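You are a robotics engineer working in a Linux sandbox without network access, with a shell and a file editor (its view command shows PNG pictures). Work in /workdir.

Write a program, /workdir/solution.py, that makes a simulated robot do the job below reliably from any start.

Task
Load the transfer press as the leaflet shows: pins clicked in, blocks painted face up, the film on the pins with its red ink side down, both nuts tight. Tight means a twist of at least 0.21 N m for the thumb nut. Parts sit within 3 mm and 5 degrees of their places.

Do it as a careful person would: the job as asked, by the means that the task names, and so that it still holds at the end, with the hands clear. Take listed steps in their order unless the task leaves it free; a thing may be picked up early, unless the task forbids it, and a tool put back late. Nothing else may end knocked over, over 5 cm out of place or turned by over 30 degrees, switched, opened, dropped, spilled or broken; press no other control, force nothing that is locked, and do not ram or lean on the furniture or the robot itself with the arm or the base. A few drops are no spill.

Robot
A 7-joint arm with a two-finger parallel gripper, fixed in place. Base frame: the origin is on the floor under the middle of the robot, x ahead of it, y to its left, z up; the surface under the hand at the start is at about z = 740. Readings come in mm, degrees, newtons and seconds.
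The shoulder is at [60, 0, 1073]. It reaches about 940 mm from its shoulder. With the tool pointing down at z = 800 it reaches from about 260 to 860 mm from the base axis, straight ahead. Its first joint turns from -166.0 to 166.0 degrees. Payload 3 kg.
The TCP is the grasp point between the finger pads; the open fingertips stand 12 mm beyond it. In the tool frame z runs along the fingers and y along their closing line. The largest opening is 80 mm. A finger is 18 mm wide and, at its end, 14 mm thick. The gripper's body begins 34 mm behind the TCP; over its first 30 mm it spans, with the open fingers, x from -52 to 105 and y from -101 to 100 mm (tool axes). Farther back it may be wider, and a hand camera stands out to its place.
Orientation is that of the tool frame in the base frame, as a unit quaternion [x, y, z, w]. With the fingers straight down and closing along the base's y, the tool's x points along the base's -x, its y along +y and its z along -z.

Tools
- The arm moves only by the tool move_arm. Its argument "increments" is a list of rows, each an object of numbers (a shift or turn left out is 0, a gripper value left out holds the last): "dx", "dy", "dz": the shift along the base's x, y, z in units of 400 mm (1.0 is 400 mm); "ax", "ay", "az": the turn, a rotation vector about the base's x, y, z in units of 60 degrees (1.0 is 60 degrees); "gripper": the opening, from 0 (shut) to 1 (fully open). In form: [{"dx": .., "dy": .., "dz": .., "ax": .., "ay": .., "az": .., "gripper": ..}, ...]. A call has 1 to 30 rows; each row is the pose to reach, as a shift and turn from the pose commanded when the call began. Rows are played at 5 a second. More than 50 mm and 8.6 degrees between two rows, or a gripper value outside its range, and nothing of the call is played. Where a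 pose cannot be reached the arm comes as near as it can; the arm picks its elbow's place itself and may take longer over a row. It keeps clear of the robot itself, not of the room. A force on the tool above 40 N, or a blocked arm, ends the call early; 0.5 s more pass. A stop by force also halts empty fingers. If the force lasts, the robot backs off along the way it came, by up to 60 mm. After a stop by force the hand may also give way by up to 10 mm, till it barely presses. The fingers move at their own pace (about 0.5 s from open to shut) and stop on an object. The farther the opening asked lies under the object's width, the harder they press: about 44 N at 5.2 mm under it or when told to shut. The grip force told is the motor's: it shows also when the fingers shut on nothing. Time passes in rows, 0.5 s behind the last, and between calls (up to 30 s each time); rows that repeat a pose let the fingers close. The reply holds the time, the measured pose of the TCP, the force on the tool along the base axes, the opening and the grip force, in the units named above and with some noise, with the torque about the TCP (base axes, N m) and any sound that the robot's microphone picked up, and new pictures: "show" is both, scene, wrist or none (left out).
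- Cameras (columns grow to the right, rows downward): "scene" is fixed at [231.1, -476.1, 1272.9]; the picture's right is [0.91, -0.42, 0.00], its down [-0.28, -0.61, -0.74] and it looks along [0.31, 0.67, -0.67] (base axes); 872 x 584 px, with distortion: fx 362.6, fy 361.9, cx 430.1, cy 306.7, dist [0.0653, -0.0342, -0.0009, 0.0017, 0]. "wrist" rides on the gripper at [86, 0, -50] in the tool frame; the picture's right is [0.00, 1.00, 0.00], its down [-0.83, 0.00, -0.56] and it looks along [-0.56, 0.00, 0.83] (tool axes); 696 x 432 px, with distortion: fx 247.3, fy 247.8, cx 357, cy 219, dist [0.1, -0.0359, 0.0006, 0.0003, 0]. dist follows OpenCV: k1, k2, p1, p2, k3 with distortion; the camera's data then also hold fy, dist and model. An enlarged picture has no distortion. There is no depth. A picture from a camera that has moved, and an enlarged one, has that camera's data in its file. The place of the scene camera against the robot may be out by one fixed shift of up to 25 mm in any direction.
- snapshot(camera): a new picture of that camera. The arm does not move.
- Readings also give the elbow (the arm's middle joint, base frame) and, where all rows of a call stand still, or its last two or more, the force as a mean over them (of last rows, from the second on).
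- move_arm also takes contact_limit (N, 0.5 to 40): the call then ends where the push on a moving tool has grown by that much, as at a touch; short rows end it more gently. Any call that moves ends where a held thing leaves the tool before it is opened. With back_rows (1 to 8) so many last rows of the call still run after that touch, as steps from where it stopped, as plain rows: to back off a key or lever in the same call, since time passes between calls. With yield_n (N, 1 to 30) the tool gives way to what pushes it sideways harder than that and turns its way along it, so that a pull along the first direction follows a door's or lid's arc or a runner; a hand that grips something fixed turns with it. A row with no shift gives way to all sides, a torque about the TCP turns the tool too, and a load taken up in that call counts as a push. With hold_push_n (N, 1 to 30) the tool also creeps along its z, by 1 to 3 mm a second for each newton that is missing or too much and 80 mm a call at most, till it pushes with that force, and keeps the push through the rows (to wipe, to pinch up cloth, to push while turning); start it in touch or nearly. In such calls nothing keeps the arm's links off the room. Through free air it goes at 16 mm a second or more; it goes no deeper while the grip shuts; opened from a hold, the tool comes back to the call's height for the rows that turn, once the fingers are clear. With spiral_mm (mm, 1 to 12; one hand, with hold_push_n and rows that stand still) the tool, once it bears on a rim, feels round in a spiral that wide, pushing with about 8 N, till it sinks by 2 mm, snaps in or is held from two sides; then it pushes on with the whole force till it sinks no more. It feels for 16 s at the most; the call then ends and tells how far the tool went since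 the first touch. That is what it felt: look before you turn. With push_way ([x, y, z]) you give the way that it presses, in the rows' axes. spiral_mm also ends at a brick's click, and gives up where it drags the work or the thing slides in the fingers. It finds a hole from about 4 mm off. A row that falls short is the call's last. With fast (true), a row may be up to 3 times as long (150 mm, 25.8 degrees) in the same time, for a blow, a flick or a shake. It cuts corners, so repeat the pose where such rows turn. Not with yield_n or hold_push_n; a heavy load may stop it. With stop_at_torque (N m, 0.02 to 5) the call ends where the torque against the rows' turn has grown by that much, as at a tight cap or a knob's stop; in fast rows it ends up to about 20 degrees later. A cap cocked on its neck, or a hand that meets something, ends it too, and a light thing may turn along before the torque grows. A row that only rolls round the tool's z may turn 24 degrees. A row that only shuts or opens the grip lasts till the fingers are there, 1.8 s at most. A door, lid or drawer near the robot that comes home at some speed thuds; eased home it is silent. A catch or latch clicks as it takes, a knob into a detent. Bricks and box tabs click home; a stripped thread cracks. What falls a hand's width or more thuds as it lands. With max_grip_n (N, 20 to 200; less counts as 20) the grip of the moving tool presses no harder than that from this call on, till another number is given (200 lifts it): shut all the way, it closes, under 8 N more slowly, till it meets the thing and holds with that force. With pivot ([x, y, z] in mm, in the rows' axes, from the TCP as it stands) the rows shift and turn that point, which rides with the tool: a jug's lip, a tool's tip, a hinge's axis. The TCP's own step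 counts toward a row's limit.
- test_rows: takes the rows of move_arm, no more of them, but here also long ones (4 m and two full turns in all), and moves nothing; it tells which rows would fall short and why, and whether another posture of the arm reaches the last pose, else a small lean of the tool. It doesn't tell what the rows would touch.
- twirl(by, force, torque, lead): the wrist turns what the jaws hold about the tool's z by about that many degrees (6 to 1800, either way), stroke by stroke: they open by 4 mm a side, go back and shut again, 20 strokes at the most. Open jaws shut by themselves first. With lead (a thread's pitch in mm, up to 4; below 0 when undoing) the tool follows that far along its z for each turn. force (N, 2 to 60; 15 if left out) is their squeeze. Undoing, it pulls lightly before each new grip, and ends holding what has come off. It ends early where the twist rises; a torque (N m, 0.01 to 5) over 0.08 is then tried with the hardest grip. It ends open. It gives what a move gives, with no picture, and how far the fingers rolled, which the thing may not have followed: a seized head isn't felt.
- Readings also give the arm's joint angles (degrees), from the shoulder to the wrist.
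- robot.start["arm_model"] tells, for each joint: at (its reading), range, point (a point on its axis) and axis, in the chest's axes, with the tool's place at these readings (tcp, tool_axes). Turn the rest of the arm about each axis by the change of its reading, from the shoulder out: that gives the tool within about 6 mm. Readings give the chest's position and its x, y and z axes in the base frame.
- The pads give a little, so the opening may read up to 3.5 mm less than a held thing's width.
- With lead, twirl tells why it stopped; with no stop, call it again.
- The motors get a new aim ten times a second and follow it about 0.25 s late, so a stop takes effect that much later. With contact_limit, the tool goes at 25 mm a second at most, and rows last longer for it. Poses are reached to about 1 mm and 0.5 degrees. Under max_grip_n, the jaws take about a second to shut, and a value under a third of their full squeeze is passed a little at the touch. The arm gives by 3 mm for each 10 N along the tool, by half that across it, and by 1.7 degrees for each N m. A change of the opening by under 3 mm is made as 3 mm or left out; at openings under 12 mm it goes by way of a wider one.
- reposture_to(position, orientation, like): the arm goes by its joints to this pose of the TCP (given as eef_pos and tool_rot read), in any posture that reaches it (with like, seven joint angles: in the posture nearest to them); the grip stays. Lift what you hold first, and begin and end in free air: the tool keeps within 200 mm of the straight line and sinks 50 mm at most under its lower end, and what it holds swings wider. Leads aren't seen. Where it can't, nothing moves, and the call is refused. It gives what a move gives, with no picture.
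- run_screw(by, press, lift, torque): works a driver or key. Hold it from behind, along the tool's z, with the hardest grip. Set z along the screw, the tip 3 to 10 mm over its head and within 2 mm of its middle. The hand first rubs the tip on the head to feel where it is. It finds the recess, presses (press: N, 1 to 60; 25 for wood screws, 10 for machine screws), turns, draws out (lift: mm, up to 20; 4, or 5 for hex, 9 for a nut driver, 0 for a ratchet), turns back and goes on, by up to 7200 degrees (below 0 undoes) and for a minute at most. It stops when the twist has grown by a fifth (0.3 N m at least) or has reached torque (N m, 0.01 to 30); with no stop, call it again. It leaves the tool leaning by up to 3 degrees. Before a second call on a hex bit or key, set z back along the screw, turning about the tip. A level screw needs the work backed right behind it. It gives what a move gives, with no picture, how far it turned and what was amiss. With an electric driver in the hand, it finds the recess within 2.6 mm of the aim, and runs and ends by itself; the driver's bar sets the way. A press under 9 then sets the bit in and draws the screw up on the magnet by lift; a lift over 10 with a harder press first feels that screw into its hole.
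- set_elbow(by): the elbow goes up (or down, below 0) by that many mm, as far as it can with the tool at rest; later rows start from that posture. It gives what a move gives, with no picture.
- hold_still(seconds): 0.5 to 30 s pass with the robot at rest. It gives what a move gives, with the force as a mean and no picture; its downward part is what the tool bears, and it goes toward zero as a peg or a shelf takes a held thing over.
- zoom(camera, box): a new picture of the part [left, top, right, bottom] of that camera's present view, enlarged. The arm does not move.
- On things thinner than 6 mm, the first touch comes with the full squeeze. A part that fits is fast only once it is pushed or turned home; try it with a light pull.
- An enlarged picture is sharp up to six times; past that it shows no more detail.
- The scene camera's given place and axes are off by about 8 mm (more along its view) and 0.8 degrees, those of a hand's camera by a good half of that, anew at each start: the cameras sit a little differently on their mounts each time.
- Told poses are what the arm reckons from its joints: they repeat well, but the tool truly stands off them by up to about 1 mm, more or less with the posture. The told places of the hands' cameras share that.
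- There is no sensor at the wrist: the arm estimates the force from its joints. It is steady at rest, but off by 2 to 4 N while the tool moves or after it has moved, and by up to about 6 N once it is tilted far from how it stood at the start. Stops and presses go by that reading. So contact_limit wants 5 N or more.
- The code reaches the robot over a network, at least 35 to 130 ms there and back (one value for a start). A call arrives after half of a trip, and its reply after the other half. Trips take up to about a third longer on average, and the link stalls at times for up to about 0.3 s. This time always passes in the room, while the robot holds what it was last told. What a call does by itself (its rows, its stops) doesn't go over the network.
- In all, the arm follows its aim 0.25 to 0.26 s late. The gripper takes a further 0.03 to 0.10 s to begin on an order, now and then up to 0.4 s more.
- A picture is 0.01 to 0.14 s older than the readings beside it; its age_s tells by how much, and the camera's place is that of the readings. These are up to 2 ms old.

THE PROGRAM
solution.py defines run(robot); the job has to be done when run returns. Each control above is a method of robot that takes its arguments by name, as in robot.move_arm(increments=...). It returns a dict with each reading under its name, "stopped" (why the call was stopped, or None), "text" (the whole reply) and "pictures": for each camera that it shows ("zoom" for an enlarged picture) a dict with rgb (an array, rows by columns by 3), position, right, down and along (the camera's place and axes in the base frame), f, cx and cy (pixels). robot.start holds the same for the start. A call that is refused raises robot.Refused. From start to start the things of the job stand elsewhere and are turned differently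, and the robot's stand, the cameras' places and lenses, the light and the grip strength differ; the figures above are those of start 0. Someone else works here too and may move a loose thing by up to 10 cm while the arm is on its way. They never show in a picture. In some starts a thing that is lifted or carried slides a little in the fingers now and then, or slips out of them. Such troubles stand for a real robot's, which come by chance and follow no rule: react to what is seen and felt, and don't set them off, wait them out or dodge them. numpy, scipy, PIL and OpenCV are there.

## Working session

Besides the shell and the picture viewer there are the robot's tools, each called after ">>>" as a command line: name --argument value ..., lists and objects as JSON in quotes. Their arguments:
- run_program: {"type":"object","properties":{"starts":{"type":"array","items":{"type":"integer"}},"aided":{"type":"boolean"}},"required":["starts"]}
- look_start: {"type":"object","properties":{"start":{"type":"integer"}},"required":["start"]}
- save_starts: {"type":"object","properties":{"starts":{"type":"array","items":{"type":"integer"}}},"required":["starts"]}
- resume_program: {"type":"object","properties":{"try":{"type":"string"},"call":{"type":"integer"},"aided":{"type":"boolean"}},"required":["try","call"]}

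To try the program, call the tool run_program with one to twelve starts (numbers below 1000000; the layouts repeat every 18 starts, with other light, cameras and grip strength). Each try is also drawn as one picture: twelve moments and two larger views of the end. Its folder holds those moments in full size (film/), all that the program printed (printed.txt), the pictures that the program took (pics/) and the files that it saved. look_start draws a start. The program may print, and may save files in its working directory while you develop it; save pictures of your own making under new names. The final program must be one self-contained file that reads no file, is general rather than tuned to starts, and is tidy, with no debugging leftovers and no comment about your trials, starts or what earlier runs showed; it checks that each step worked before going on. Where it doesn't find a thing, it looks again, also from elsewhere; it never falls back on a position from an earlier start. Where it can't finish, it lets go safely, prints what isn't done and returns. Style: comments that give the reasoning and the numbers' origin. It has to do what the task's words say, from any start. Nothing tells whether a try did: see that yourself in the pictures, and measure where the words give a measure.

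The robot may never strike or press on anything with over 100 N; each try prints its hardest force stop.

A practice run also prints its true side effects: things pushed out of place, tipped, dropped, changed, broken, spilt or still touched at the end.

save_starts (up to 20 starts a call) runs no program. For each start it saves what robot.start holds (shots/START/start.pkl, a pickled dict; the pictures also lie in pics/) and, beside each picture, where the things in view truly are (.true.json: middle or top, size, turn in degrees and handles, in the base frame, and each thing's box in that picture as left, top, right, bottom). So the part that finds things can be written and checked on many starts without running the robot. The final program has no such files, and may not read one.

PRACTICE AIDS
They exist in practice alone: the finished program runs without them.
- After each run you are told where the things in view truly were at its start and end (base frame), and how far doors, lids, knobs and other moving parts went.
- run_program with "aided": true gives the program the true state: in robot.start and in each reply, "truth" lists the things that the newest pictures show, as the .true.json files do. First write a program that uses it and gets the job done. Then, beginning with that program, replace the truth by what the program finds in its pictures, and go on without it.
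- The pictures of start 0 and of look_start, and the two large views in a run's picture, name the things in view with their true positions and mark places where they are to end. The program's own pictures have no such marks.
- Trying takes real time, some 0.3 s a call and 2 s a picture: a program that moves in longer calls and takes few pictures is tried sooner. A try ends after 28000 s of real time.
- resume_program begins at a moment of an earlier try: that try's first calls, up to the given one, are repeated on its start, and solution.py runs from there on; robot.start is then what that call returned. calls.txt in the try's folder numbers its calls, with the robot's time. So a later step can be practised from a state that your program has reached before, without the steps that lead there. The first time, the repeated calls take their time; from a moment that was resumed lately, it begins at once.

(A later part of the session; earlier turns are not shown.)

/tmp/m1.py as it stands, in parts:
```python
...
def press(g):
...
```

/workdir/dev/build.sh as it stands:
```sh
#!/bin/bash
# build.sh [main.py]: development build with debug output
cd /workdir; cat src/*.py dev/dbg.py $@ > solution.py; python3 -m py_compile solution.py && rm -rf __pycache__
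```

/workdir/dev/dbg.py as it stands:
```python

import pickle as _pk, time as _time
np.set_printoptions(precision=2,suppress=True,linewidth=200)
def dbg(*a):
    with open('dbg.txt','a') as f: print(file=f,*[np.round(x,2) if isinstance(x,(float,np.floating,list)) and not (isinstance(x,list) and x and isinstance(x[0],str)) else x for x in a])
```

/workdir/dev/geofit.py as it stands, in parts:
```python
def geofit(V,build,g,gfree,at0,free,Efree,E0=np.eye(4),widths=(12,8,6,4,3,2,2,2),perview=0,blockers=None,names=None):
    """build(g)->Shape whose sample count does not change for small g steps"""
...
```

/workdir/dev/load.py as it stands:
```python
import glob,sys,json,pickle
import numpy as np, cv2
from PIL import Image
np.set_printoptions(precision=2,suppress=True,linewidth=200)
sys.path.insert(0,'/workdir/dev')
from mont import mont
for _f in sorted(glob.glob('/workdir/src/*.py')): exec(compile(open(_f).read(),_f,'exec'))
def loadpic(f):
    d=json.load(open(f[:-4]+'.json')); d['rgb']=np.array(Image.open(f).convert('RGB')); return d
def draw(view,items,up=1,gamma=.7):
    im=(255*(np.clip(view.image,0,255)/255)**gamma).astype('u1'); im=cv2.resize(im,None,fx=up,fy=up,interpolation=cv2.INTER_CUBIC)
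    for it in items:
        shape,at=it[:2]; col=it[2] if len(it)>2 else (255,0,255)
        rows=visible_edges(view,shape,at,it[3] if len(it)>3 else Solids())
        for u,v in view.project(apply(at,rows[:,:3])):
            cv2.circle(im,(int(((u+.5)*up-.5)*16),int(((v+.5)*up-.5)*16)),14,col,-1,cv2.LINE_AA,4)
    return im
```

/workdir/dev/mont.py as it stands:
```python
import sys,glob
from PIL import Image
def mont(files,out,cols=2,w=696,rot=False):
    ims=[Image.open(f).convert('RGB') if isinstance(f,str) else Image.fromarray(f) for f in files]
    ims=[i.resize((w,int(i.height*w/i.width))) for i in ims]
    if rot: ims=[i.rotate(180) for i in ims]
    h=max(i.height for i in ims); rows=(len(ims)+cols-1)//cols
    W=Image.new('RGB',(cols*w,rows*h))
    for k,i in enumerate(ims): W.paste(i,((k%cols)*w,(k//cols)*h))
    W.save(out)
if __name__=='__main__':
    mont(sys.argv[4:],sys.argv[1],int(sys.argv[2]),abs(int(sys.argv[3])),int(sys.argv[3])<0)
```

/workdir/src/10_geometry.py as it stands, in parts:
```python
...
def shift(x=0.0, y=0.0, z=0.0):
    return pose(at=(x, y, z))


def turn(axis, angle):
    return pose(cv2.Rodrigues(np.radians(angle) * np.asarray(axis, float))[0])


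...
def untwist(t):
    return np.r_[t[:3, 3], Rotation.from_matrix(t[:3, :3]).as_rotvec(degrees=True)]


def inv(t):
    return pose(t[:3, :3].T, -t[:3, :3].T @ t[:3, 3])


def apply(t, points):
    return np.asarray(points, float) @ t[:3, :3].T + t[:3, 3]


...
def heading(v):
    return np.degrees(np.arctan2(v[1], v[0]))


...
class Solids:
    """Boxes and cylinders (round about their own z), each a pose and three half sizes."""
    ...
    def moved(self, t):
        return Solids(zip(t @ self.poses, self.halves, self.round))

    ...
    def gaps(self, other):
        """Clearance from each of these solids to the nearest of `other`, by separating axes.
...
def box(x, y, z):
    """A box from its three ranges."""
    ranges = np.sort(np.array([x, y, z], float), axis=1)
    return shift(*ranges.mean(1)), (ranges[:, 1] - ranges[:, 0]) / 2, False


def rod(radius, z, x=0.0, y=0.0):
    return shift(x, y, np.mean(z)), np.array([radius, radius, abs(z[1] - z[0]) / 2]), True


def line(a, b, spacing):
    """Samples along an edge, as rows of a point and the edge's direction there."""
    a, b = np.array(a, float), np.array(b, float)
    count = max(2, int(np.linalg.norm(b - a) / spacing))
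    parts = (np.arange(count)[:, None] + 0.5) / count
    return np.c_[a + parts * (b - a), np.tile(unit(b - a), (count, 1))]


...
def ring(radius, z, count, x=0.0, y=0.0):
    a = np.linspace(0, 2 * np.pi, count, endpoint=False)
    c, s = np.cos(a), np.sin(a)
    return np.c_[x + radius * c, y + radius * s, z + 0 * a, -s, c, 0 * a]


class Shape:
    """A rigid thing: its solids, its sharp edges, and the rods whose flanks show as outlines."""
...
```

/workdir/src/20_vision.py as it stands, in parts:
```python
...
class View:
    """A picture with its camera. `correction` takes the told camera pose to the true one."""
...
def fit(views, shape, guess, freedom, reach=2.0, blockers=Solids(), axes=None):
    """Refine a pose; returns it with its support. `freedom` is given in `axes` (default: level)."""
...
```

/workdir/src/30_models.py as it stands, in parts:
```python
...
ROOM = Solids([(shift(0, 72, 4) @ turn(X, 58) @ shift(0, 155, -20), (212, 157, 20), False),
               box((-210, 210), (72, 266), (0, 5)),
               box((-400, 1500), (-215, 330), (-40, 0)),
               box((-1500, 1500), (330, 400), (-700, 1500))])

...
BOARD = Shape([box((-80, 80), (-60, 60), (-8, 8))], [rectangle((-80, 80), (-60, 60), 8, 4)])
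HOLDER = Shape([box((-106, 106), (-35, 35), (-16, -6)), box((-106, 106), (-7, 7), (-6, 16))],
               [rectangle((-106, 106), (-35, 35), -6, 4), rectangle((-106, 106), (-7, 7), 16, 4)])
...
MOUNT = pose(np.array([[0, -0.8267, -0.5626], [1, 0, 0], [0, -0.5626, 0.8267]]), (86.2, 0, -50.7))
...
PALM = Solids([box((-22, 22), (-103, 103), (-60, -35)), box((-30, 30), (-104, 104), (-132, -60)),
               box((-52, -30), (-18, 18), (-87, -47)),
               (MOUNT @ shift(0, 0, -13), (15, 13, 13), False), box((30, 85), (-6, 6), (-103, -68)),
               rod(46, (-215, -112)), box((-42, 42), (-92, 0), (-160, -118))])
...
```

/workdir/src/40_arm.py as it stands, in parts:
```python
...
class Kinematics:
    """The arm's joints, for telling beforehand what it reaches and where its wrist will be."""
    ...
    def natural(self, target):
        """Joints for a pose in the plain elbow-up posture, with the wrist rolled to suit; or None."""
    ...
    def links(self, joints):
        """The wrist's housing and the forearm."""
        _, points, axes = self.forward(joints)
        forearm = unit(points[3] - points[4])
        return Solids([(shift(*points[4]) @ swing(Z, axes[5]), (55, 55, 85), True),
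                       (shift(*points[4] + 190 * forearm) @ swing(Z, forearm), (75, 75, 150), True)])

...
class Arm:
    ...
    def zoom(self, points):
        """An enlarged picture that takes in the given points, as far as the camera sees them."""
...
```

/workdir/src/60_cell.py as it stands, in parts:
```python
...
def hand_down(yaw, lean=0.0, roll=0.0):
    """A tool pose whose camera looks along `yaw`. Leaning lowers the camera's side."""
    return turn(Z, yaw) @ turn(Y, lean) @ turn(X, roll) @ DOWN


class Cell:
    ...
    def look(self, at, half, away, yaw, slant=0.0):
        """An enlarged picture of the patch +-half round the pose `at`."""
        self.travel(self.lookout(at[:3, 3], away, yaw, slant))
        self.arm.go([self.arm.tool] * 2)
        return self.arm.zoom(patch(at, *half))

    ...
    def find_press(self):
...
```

View /tmp/a.png

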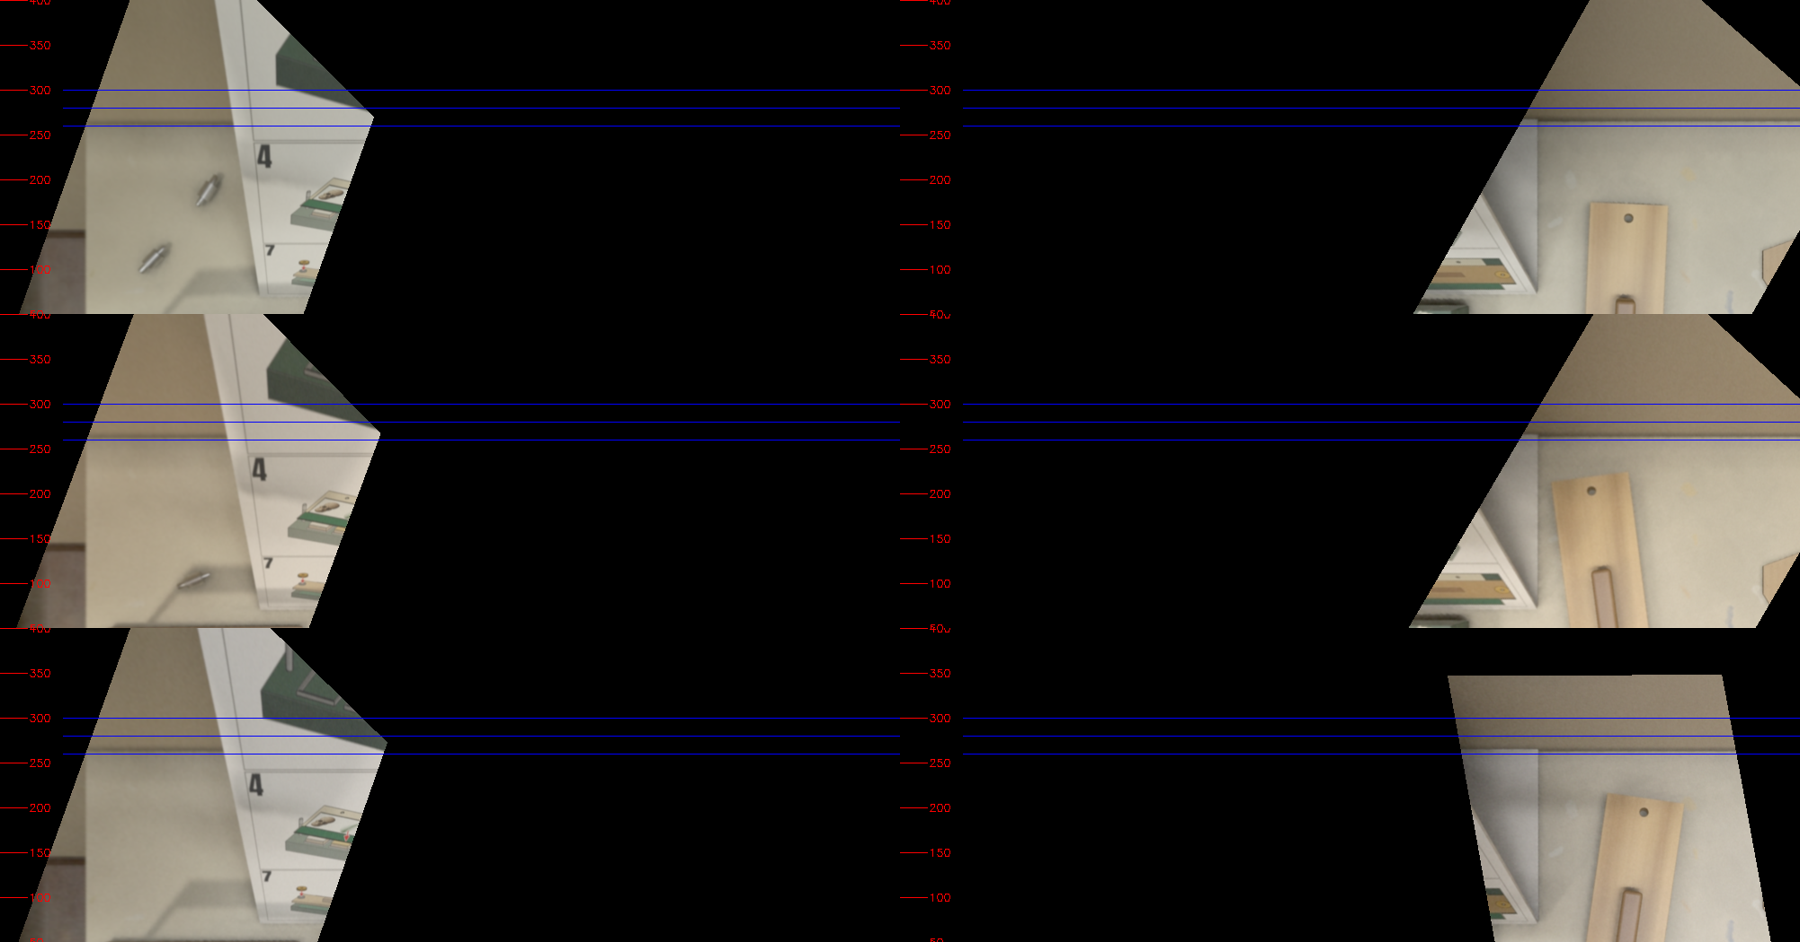

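```bash
cd /workdir && sed -i 's/box((-400, 1500), (-215, 330), (-40, 0))/box((-400, 1500), (-215, 265), (-40, 0))/; s/box((-1500, 1500), (330, 400), (-700, 1500))/box((-1500, 1500), (265, 400), (-700, 1500))/' src/30_models.py && cat > /tmp/w.py <<'E'
exec(open('dev/load.py').read())
import pickle
for s in ('12','17','3','2'):
    L=pickle.load(open(f'runs/008_start{s}/log.pkl','rb')); P=L['press']
    st=pickle.load(open(f'shots/{s}/start.pkl','rb')); K=Kinematics(st)
    yaw=heading(P[:3,1]); tool=hand_down(yaw,20); eye=apply(P,(-285,125,338)); tool[:3,3]=eye-tool[:3,:3]@MOUNT[:3,3]
    j=K.natural(tool); 
    R=list(ROOM.moved(P))
    print(s,apply(inv(P),tool[:3,3]),[ (PALM.moved(tool).gaps(Solids([r])).min().round(), None if j is None else K.links(j).gaps(Solids([r])).min().round()) for r in R])
E
python3 /tmp/w.py; ls runs/003_start0/pics runs/004_start0/pics runs/005_start0/pics | tr '\n' ' '; python3 dev/mont.py /tmp/a.png 5 380 runs/003_start0/pics/*zoom.png runs/004_start0/pics/*zoom.png
```

```text
12 [-284.95  188.67  260.88] [(np.float64(23.0), np.float64(147.0)), (np.float64(281.0), np.float64(407.0)), (np.float64(286.0), np.float64(412.0)), (np.float64(-40.0), np.float64(27.0))]
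17 [-285.    188.69  260.9 ] [(np.float64(23.0), np.float64(137.0)), (np.float64(281.0), np.float64(409.0)), (np.float64(286.0), np.float64(411.0)), (np.float64(-40.0), np.float64(22.0))]
3 [-285.06  188.61  260.83] [(np.float64(23.0), None), (np.float64(281.0), None), (np.float64(286.0), None), (np.float64(-40.0), None)]
2 [-285.08  188.65  260.87] [(np.float64(23.0), None), (np.float64(281.0), None), (np.float64(286.0), None), (np.float64(-40.0), None)]
runs/003_start0/pics: 000_scene.json 000_scene.png 000_wrist.json 000_wrist.png 004_wrist.json 004_wrist.png 005_zoom.json 005_zoom.png 009_wrist.json 009_wrist.png 010_zoom.json 010_zoom.png 014_wrist.json 014_wrist.png 015_zoom.json 015_zoom.png 018_wrist.json 018_wrist.png 019_zoom.json 019_zoom.png 023_wrist.json 023_wrist.png 024_zoom.json 024_zoom.png 027_wrist.json 027_wrist.png 028_zoom.json 028_zoom.png 032_wrist.json 032_wrist.png 033_zoom.json 033_zoom.png 036_wrist.json 036_wrist.png 037_zoom.json 037_zoom.png 041_wrist.json 041_wrist.png 042_zoom.json 042_zoom.png 046_wrist.json 046_wrist.png 047_zoom.json 047_zoom.png  runs/004_start0/pics: 000_scene.json 000_scene.png 000_wrist.json 000_wrist.png 003_zoom.json 003_zoom.png 004_zoom.json 004_zoom.png 005_zoom.json 005_zoom.png 006_zoom.json 006_zoom.png 007_zoom.json 007_zoom.png 008_zoom.json 008_zoom.png 012_zoom.json 012_zoom.png 013_wrist.json 013_wrist.png 015_zoom.json 015_zoom.png 016_wrist.json 016_wrist.png 018_zoom.json 018_zoom.png 019_wrist.json 019_wrist.png 022_zoom.json 022_zoom.png 023_wrist.json 023_wrist.png 029_zoom.json 029_zoom.png 034_zoom.json 034_zoom.png 039_zoom.json 039_zoom.png 044_zoom.json 044_zoom.png 049_zoom.json 049_zoom.png 054_zoom.json 054_zoom.png  runs/005_start0/pics: 000_scene.json 000_scene.png 000_wrist.json 000_wrist.png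 005_zoom.json 005_zoom.png 007_zoom.json 007_zoom.png 010_zoom.json 010_zoom.png 014_zoom.json 014_zoom.png 
```

View /tmp/a.png

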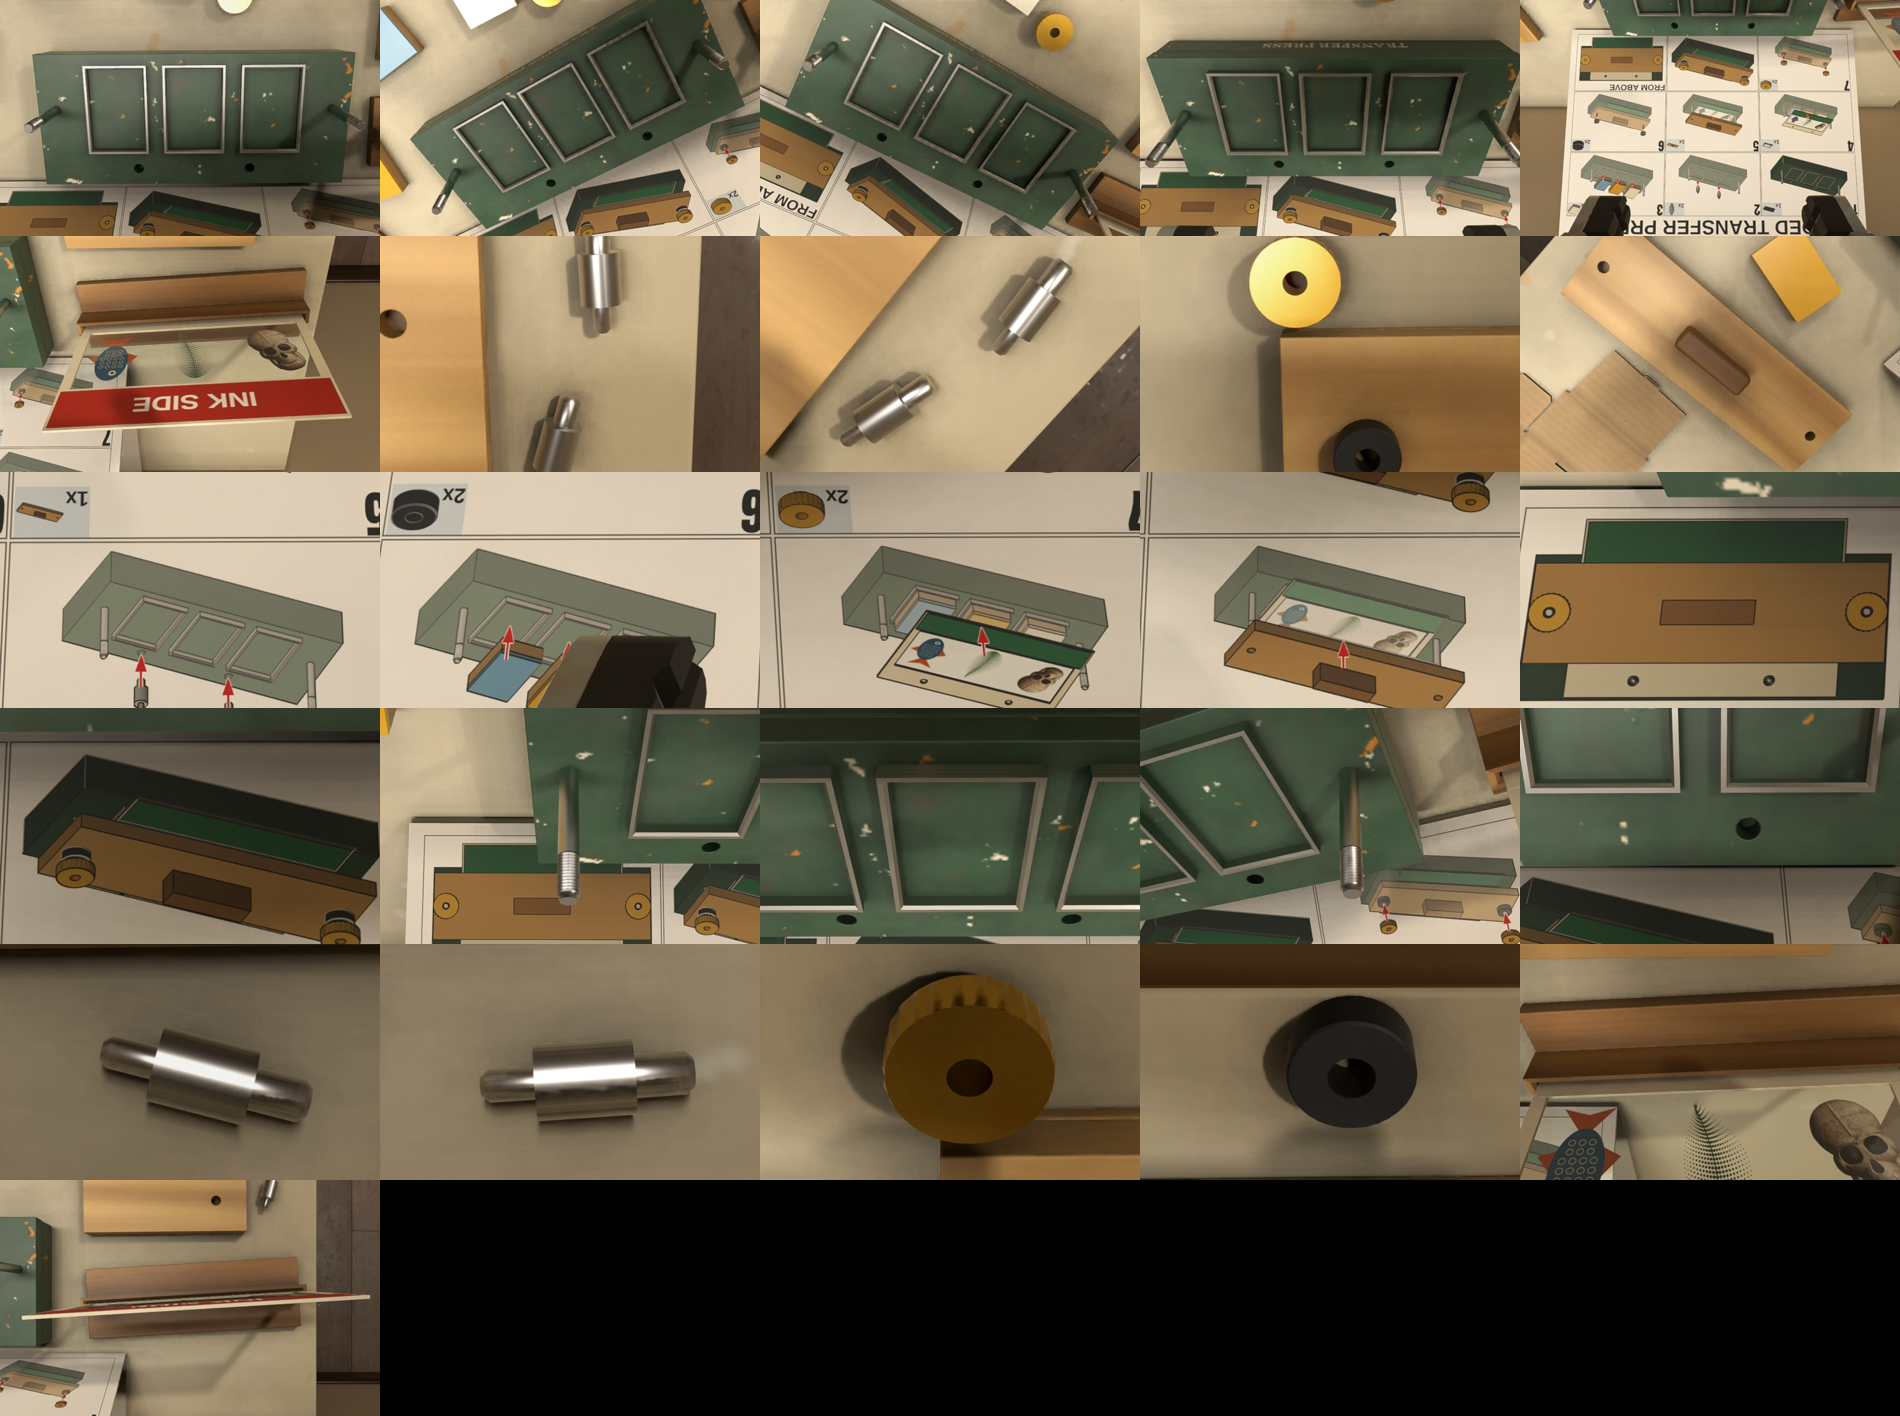

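```bash
cd /workdir && cat > dev/main_parts.py <<'E'
def run(robot):
    c=Cell(robot); c.find_press(); out=[]
    T={}
    for t in robot.start['truth']: T.setdefault(t['name'],[]).append(t)
    del c.things['unseen']
    f=T['mounted film'][0]; c.things['film']=(Shape([box((-108,108),(-8,8),(-83,75))]),shift(*f['centre'])@turn(Z,f['yaw']))
    log=[]
    for name,half,away,views in (('register pin',(24,24),120,((0,0),(60,30),(-60,40),(20,50))),('thumb nut',(24,24),120,((0,0),(60,45),(-60,45))),('pressure collar',(20,20),120,((0,0),(60,45),(-60,45))),
        ('blue painting block',(50,50),150,((0,0),(60,40),(-60,40))),('press platen',(150,150),250,((0,0),(60,40),(-60,30),(0,45))),('film holder',(120,120),260,((0,30),(90,20),(-60,30),(0,50),(120,40))),
        ('fittings board',(90,90),220,((0,0),(60,40)))):
        t=T[name][0]
        for yaw,slant in views:
            try:
                at=shift(*t['centre'])@c.press@shift(*-np.zeros(3)); at[:3,3]=t['centre']
                if name=='film holder': at=shift(z=50)@at
                v=c.look(at,half,away,c.facing+yaw,slant); log.append(name)
            except Trouble as e: print(name,e)
    _pk.dump(dict(press=c.press,corr=c.arm.correction,log=log,T=T),open('log.pkl','wb'))
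E
dev/build.sh dev/main_parts.py
```

```text
(no output)
```

>>> run_program --starts '[0]' --aided true

```text
start 0: the program ran to its end; ended at 170 s after 95 calls; force stops 0; side effects: none; picture: runs/009_start0/film.png
truly, at the start (base frame, mm): white painting block middle [476.0, 147.0, 749.0], turned -49.0 degrees; yellow painting block middle [686.0, 73.0, 749.0], turned 126.0 degrees; blue painting block middle [560.0, 72.0, 749.0], turned -131.0 degrees; pressure collar middle [337.0, 309.0, 761.0], turned 133.0 degrees; pressure collar middle [221.0, 318.0, 745.0], turned -65.0 degrees; mounted film middle [384.0, 467.0, 823.0], turned -42.0 degrees; press platen middle [757.0, 2.0, 761.0], turned 50.0 degrees; register pin middle [251.0, 442.0, 747.0], turned -149.0 degrees; thumb nut middle [312.0, 248.0, 748.0], turned -166.0 degrees; register pin middle [198.0, 409.0, 747.0], turned -131.0 degrees; thumb nut middle [467.0, 207.0, 748.0], turned -62.0 degrees; fittings board middle [314.0, 356.0, 748.0], turned -44.0 degrees; film holder middle [383.0, 465.0, 756.0], turned -42.0 degrees; transfer press middle [569.0, 257.0, 789.0], turned -45.0 degrees; leaflet middle [687.0, 376.0, 873.0], turned -45.0 degrees
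truly, at the end (base frame, mm): white painting block middle [476.0, 147.0, 749.0], turned -49.0 degrees; yellow painting block middle [686.0, 73.0, 749.0], turned 126.0 degrees; blue painting block middle [560.0, 72.0, 749.0], turned -131.0 degrees; pressure collar middle [336.0, 367.0, 761.0], turned 133.0 degrees; pressure collar middle [221.0, 318.0, 745.0], turned -65.0 degrees; mounted film middle [384.0, 467.0, 823.0], turned -42.0 degrees; press platen middle [757.0, 2.0, 761.0], turned 50.0 degrees; register pin middle [251.0, 442.0, 747.0], turned -149.0 degrees; thumb nut middle [312.0, 248.0, 748.0], turned -166.0 degrees; register pin middle [198.0, 409.0, 747.0], turned -131.0 degrees; thumb nut middle [467.0, 207.0, 748.0], turned -62.0 degrees; fittings board middle [314.0, 356.0, 748.0], turned -44.0 degrees; film holder middle [383.0, 465.0, 756.0], turned -42.0 degrees; transfer press middle [569.0, 257.0, 789.0], turned -45.0 degrees; leaflet middle [687.0, 376.0, 873.0], turned -45.0 degrees
truly, parts that move: brown mailer left inner wall turns from 90 (shut) to 0 (open) degrees: -0 at the start, -0 to -0 on the way, -0 at the end; brown mailer left wall top turns from 90 (shut) to 0 (open) degrees: -0 at the start, -0 to -0 on the way, -0 at the end; brown mailer left outer wall turns from 90 (shut) to 0 (open) degrees: -0 at the start, -0 to -0 on the way, -0 at the end; brown mailer left back ear turns from 90 (shut) to 0 (open) degrees: 0 at the start, 0 to 0 on the way, 0 at the end; brown mailer left lid wing turns from 90 (shut) to 0 (open) degrees: 0 at the start, 0 to 0 on the way, 0 at the end; brown mailer left front ear turns from 90 (shut) to 0 (open) degrees: -0 at the start, -0 to -0 on the way, -0 at the end
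```

```bash
cd /workdir && python3 dev/mont.py /tmp/a.png 5 -380 $(ls runs/009_start0/pics/*zoom.png | tail -n +6); cat runs/009_start0/dbg.txt runs/009_start0/printed.txt
```

```text
calibrated [568.78 257.35 740.42  -0.03  -0.03 -44.9 ] [-2.83 -2.65  2.11 -0.01 -0.   -0.03] [0.8  0.81 0.91 0.8  0.89]
  per view [ 0.06 -0.   -0.03  0.01 -0.05  0.02  0.    0.09 -0.1  -0.15  0.1   0.19 -0.02 -0.06  0.09]
```

View /tmp/a.png

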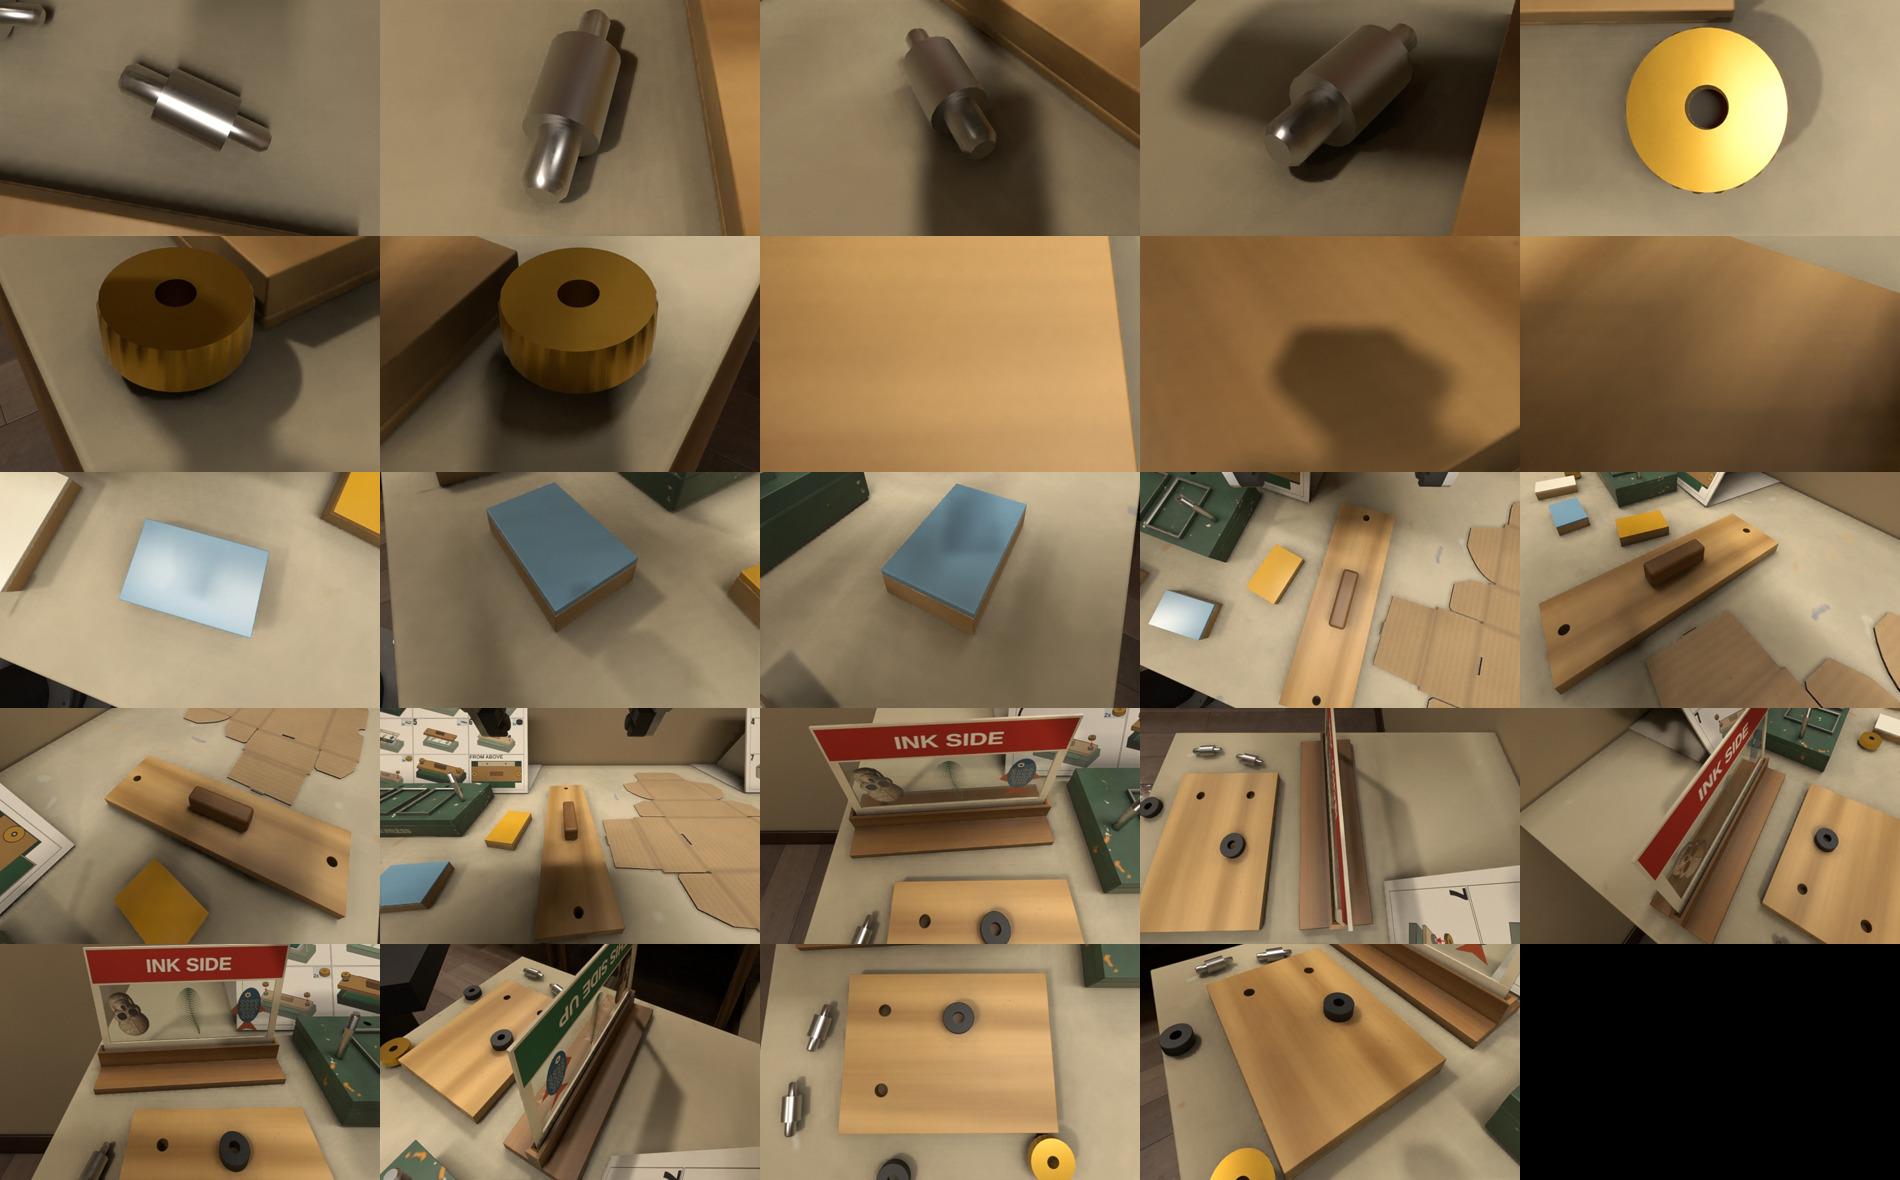

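```bash
cd /workdir && cat > /tmp/g.py <<'E'
exec(open('dev/load.py').read()); exec(open('dev/geofit.py').read())
L=pickle.load(open('runs/009_start0/log.pkl','rb')); P=L['press']; E=L['corr']; T=L['T']
fs=sorted(glob.glob('runs/009_start0/pics/*zoom.png'))[5:]
def views(n): return [View(loadpic(f),E) for f,k in zip(fs,L['log']) if k==n]
ims=[]
def nline(a,b,n): return line(a,b,np.linalg.norm(np.array(a,float)-b)/(n+.5))
# pin
V=views('register pin'); t=T['register pin'][0]
def pin(g):
    rb,hb,r1,l1,e1,r2,l2,e2=g
    return Shape([rod(rb,(-hb,hb)),rod(r1,(-l1+1.5,-hb)),rod(r2,(hb,l2-1.5)),rod(e1,(-l1,-hb)),rod(e2,(hb,l2))],[ring(rb,-hb,40),ring(rb,hb,40),ring(e1,-l1,20),ring(e2,l2,16)],[rod(rb,(-8.1,8.1)),rod(r1,(-17.1,-10)),rod(r2,(10,16.1))],.4)
g0=[7,9,4,20,2.8,3,19,1.8]
best=max((fit(V,pin(g0),shift(*t['centre'])@turn(Z,a)@turn(Y,90),(2,2,1,0,0,5),2.5) for a in range(0,360,15)),key=lambda f:f[1]); print(best[1])
g,at,_=geofit(V,pin,g0,[1]*8,best[0],(1,1,1,1,1,0),[0]*6,E,widths=(8,6,4,3,3,3),perview=.2,names='rb,hb,r1,l1,e1,r2,l2,e2'); print(at[:3,3],at[:3,2])
ims+=[draw(v,[(pin(g),at)]) for v in V]
V=views('thumb nut'); t=T['thumb nut'][0]
def nut(g):
    r,top,bot,rh,rk=g
    return Shape([rod(min(r,rk),(bot,top))],[ring(r,top,80),ring(r,bot,80),ring(rh,top,40)],[rod(rk,(-2,6))],.4)
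g0=[15.5,8,-4,4.2,16]
at,s=fit(V,nut(g0),shift(*t['centre']),(2,2,1,0,0,0),2)
g,at,_=geofit(V,nut,g0,[1,0,1,1,1],at,(1,1,1,1,1,0),[0]*6,E,widths=(12,8,6,4,3,3,3),perview=.2,names='r,top,bot,rh,rk'); print(at[:3,3])
ims+=[draw(v,[(nut(g),at)]) for v in V]
V=views('blue painting block'); t=T['blue painting block'][0]
def nrect(x,y,z,n,m): 
    c=[(x[0],y[0],z),(x[1],y[0],z),(x[1],y[1],z),(x[0],y[1],z)]; return np.vstack([nline(c[i-1],c[i],(m,n)[i%2]) for i in range(4)])
def blk(g):
    a,b,top,bot=g
    return Shape([box((-a,a),(-b,b),(bot,top))],[nrect((-a,a),(-b,b),top,20,30),nrect((-a,a),(-b,b),bot,20,30)])
g0=[22.5,35,9,-9]
g,at,_=geofit(V,blk,g0,[1,1,0,1],shift(*t['centre'])@turn(Z,t['yaw']),(1,1,1,1,1,1),[0]*6,E,widths=(8,6,4,3,3,3),perview=.2,names='a,b,top,bot'); print(at[:3,3])
ims+=[draw(v,[(blk(g),at)]) for v in V[1:]]
mont(ims,'/tmp/a.png',3,640,True)
E
python3 /tmp/g.py
```

```text
0.6449085720030182
med res 0.21635830402364986
{'rb': 7.0, 'hb': 8.96, 'r1': 4.0, 'l1': 19.97, 'e1': 2.75, 'r2': 2.98, 'l2': 19.03, 'e2': 1.77}
pose [ 0.1   0.14  0.01 -0.2   0.24  0.  ] E [0. 0. 0. 0. 0. 0.]
[[ 0.1  -0.23 -0.28  0.01  0.   -0.  ]
 [ 0.19 -0.16 -0.05  0.    0.    0.  ]
 [ 0.06  0.01  0.04 -0.    0.    0.  ]
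 [ 0.04 -0.04  0.18 -0.    0.   -0.  ]]
[252.04 442.23 747.35] [ 0.86  0.51 -0.  ]
med res 0.09905551746537605
{'r': 15.57, 'top': 8.0, 'bot': -3.14, 'rh': 4.24, 'rk': 16.08}
pose [-0.06  0.02 -0.04 -0.04 -0.08  0.  ] E [0. 0. 0. 0. 0. 0.]
[[ 0.06 -0.08 -0.07  0.    0.    0.  ]
 [ 0.03  0.01 -0.09 -0.    0.    0.  ]
 [ 0.13 -0.05  0.13 -0.    0.    0.  ]]
[312.   247.78 748.33]
med res 0.21702721714971557
{'a': 22.37, 'b': 34.9, 'top': 9.0, 'bot': -8.24}
pose [-0.02  0.06 -0.1   0.14  0.08  0.32] E [0. 0. 0. 0. 0. 0.]
[[ 0.13 -0.09 -0.48  0.    0.    0.  ]
 [-0.02 -0.14  0.12  0.01 -0.   -0.  ]
 [ 0.16 -0.12  0.27  0.    0.    0.  ]]
[560.06  71.98 748.9 ]
```

View /tmp/a.png

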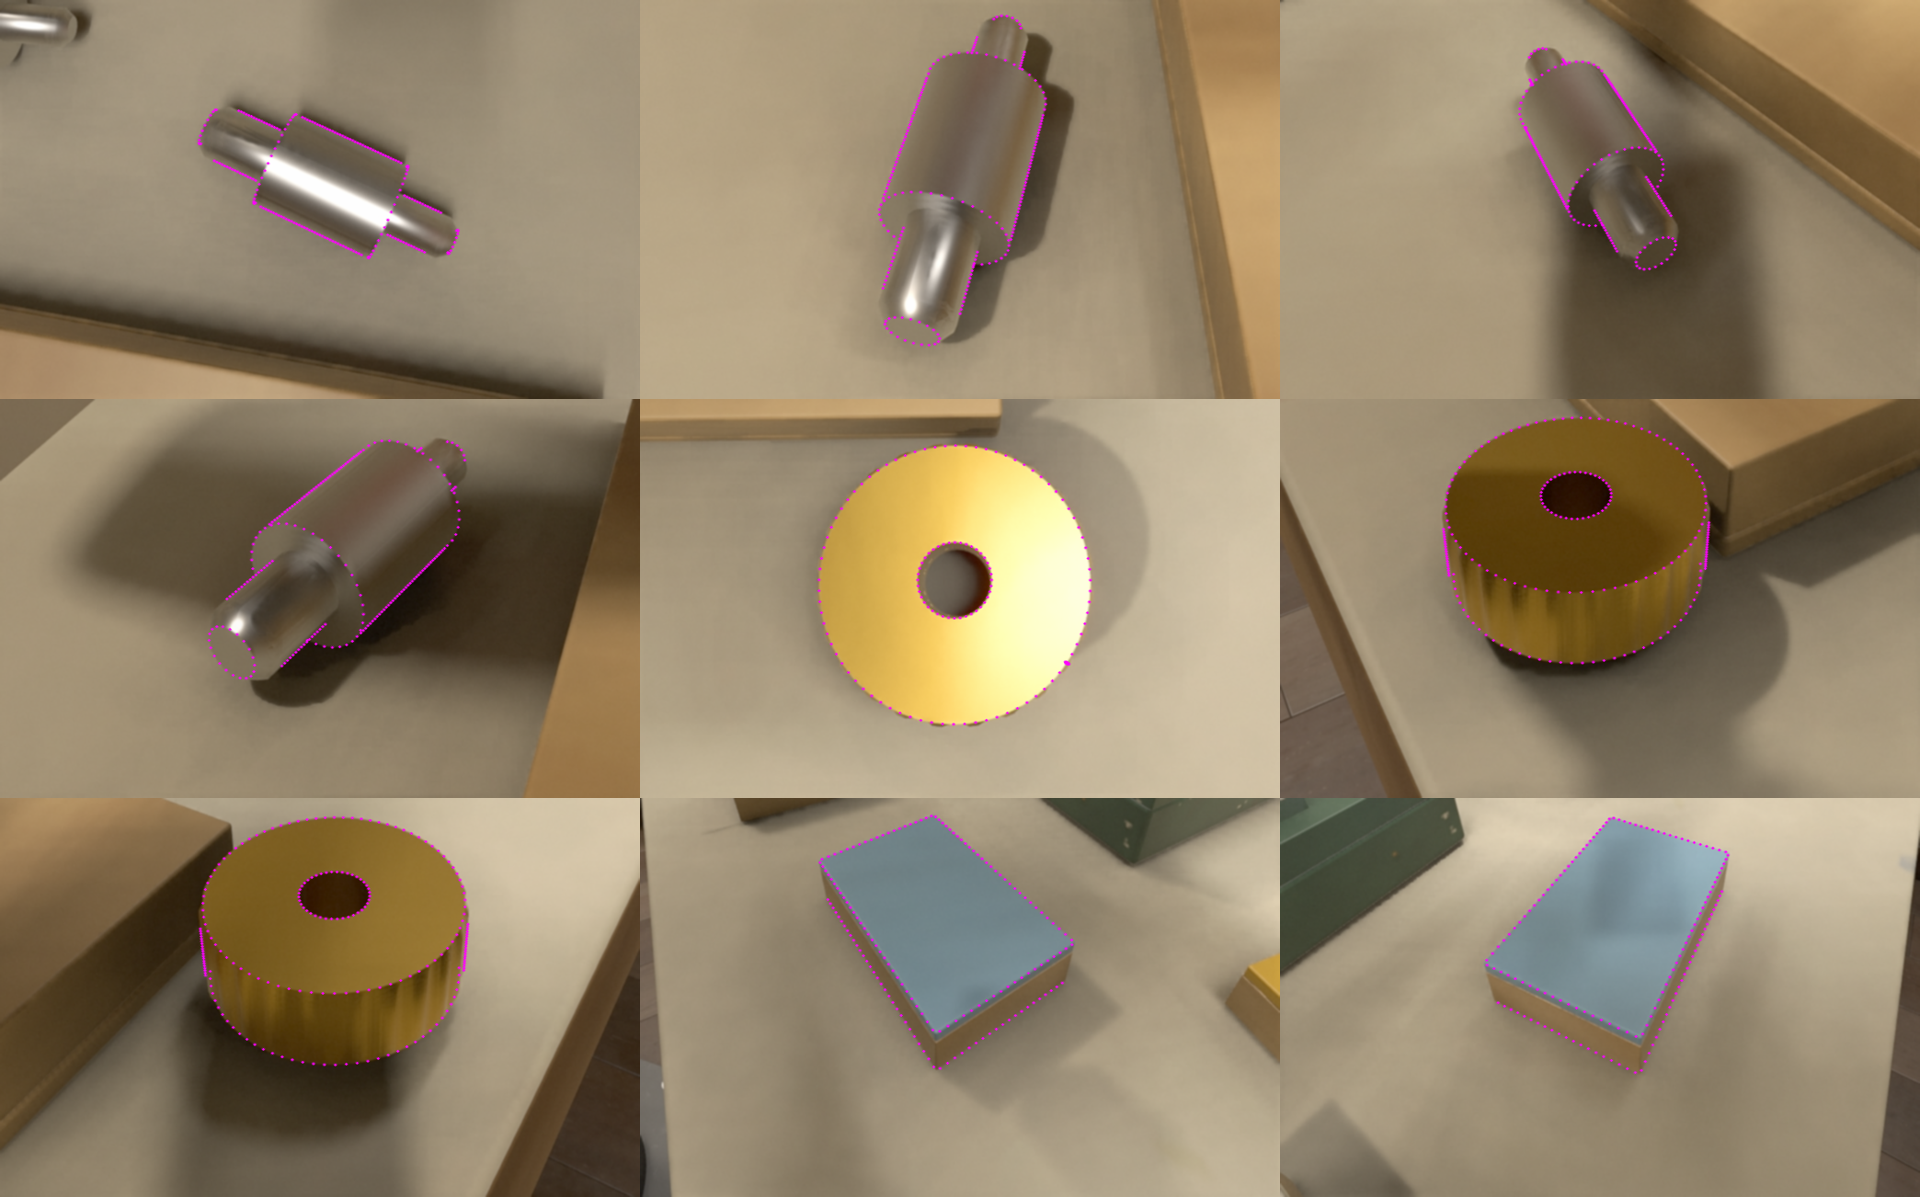

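```bash
cd /workdir && cat > /tmp/g2.py <<'E'
exec(open('/tmp/g.py').read().split('# pin')[0])
def nrect(x,y,z,n,m): 
    c=[(x[0],y[0],z),(x[1],y[0],z),(x[1],y[1],z),(x[0],y[1],z)]; return np.vstack([nline(c[i-1],c[i],(m,n)[i%2]) for i in range(4)])
V=views('press platen'); t=T['press platen'][0]
def pl(g):
    a,b,top,bot,ha,hb,ht,hx,hr=g
    return Shape([box((-a,a),(-b,b),(bot,top)),box((-ha,ha),(-hb,hb),(top,ht))],[nrect((-a,a),(-b,b),top,50,20),nrect((-a,a),(-b,b),bot,50,20),nrect((-ha,ha),(-hb,hb),ht,20,8),nrect((-ha,ha),(-hb,hb),top,20,8),ring(hr,top,24,hx),ring(hr,top,24,-hx)])
g0=[134,41,-3,-21,35,10,21,119,5]
g,at,_=geofit(V,pl,g0,[1,1,3,0,2,2,2,2,1],shift(*t['centre'])@turn(Z,t['yaw']),(1,1,.3,.1,.1,1),[0]*6,E,widths=(10,8,6,4,3,3,3),perview=.2,names='a,b,top,bot,ha,hb,ht,hx,hr'); print(at[:3,3])
ims+=[draw(v,[(pl(g),at)],2) for v in V[:3]]
V=views('film holder'); t=T['mounted film'][0]
f0=shift(*t['centre'])@turn(Z,t['yaw'])@turn(X,-t['tilt'])
def fm(g):
    a,top,ra,r0,r1,wa,w1=g
    return Shape([box((-a,a),(-top,73),(-.3,1))],[nline((-a,-top,-1),(a,-top,-1),40),nline((-a,-top,1),(a,-top,1),40),nline((-a,-top,0),(-a,40,0),25),nline((a,-top,0),(a,40,0),25),nrect((-ra,ra),(r0,r1),-1,40,10)])
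g0=[100,73,96,-69,-32,0,0]
at,s=fit(V[:4],fm(g0),f0,(2,2,1,2,0,2),4)
g,at,_=geofit(V[:4],fm,g0,[1,0,3,3,3,0,0],at,(1,1,1,1,1,1),[0]*6,E,widths=(10,8,6,4,3,3,3),perview=.2,names='a,top,ra,r0,r1,wa,w1'); print(untwist(inv(f0)@at),at[:3,3],at[:3,1])
t=T['film holder'][0]; h0=shift(*t['centre'])@turn(Z,t['yaw'])
ims+=[draw(v,[(fm(g),at),(HOLDER,h0,(0,255,0))],2) for v in V]
V=views('fittings board')
t=[t for t in T['pressure collar']][0]
def col(g):
    r,top,bot,rh,rk=g
    return Shape([rod(min(r,rk),(bot,top))],[ring(r,top,60),ring(r,bot,60),ring(rh,top,30)],[rod(rk,(-3,3))],.4)
g0=[12,5,-5,4.5,12]
g,at,_=geofit(V,col,g0,[1,0,1,1,1],shift(336,367,761),(1,1,1,1,1,0),[0]*6,E,widths=(4,3,3,2,2),perview=.2,names='r,top,bot,rh,rk'); print(at[:3,3])
t=T['fittings board'][0]
ims+=[draw(v,[(col(g),at),(BOARD,shift(*t['centre'])@turn(Z,t['yaw']))],2) for v in V[1:]]
mont(ims[:3]+ims[-1:],'/tmp/a.png',2,900,True)
mont(ims[3:7],'/tmp/b.png',2,1000,True)
E
python3 /tmp/g2.py
```

```text
med res 0.23626139760034606
{'a': 134.37, 'b': 40.84, 'top': -4.17, 'bot': -21.0, 'ha': 34.45, 'hb': 9.93, 'ht': 17.79, 'hx': 119.38, 'hr': 4.73}
pose [ 0.63  0.26  0.97 -0.    0.06 -0.27] E [0. 0. 0. 0. 0. 0.]
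[[-0.09  0.15 -0.07 -0.01 -0.   -0.01]
 [-0.02 -0.24 -0.06  0.01 -0.   -0.  ]
 [ 0.18 -0.24 -0.06  0.01  0.01  0.01]
 [-0.07 -0.28  0.01  0.01 -0.   -0.  ]]
[757.21   2.65 761.97]
med res 0.14152017235758502
{'a': 100.65, 'top': 73.0, 'ra': 98.03, 'r0': -70.62, 'r1': -34.96, 'wa': 0.0, 'w1': 0.0}
pose [ 0.97  1.43 -0.2  -0.11 -0.02 -0.09] E [0. 0. 0. 0. 0. 0.]
[[-0.04  0.11 -0.01 -0.   -0.   -0.01]
 [ 0.02  0.06  0.06 -0.    0.   -0.  ]
 [-0.05 -0.07 -0.06  0.01 -0.    0.  ]
 [-0.05  0.01  0.04 -0.   -0.   -0.  ]]
[ 0.64 -0.82 -0.19 -0.06 -0.62 -0.06] [384.36 466.45 823.83] [-0.02 -0.03 -1.  ]
med res 0.21944898366907303
{'r': 11.99, 'top': 5.0, 'bot': -3.88, 'rh': 4.48, 'rk': 11.99}
pose [-0.03  0.02 -0.02 -0.19 -0.28  0.  ] E [0. 0. 0. 0. 0. 0.]
[[ 0.01  0.02  0.05 -0.    0.    0.  ]
 [ 0.02  0.02 -0.05 -0.    0.    0.  ]]
[335.97 367.02 760.98]
```

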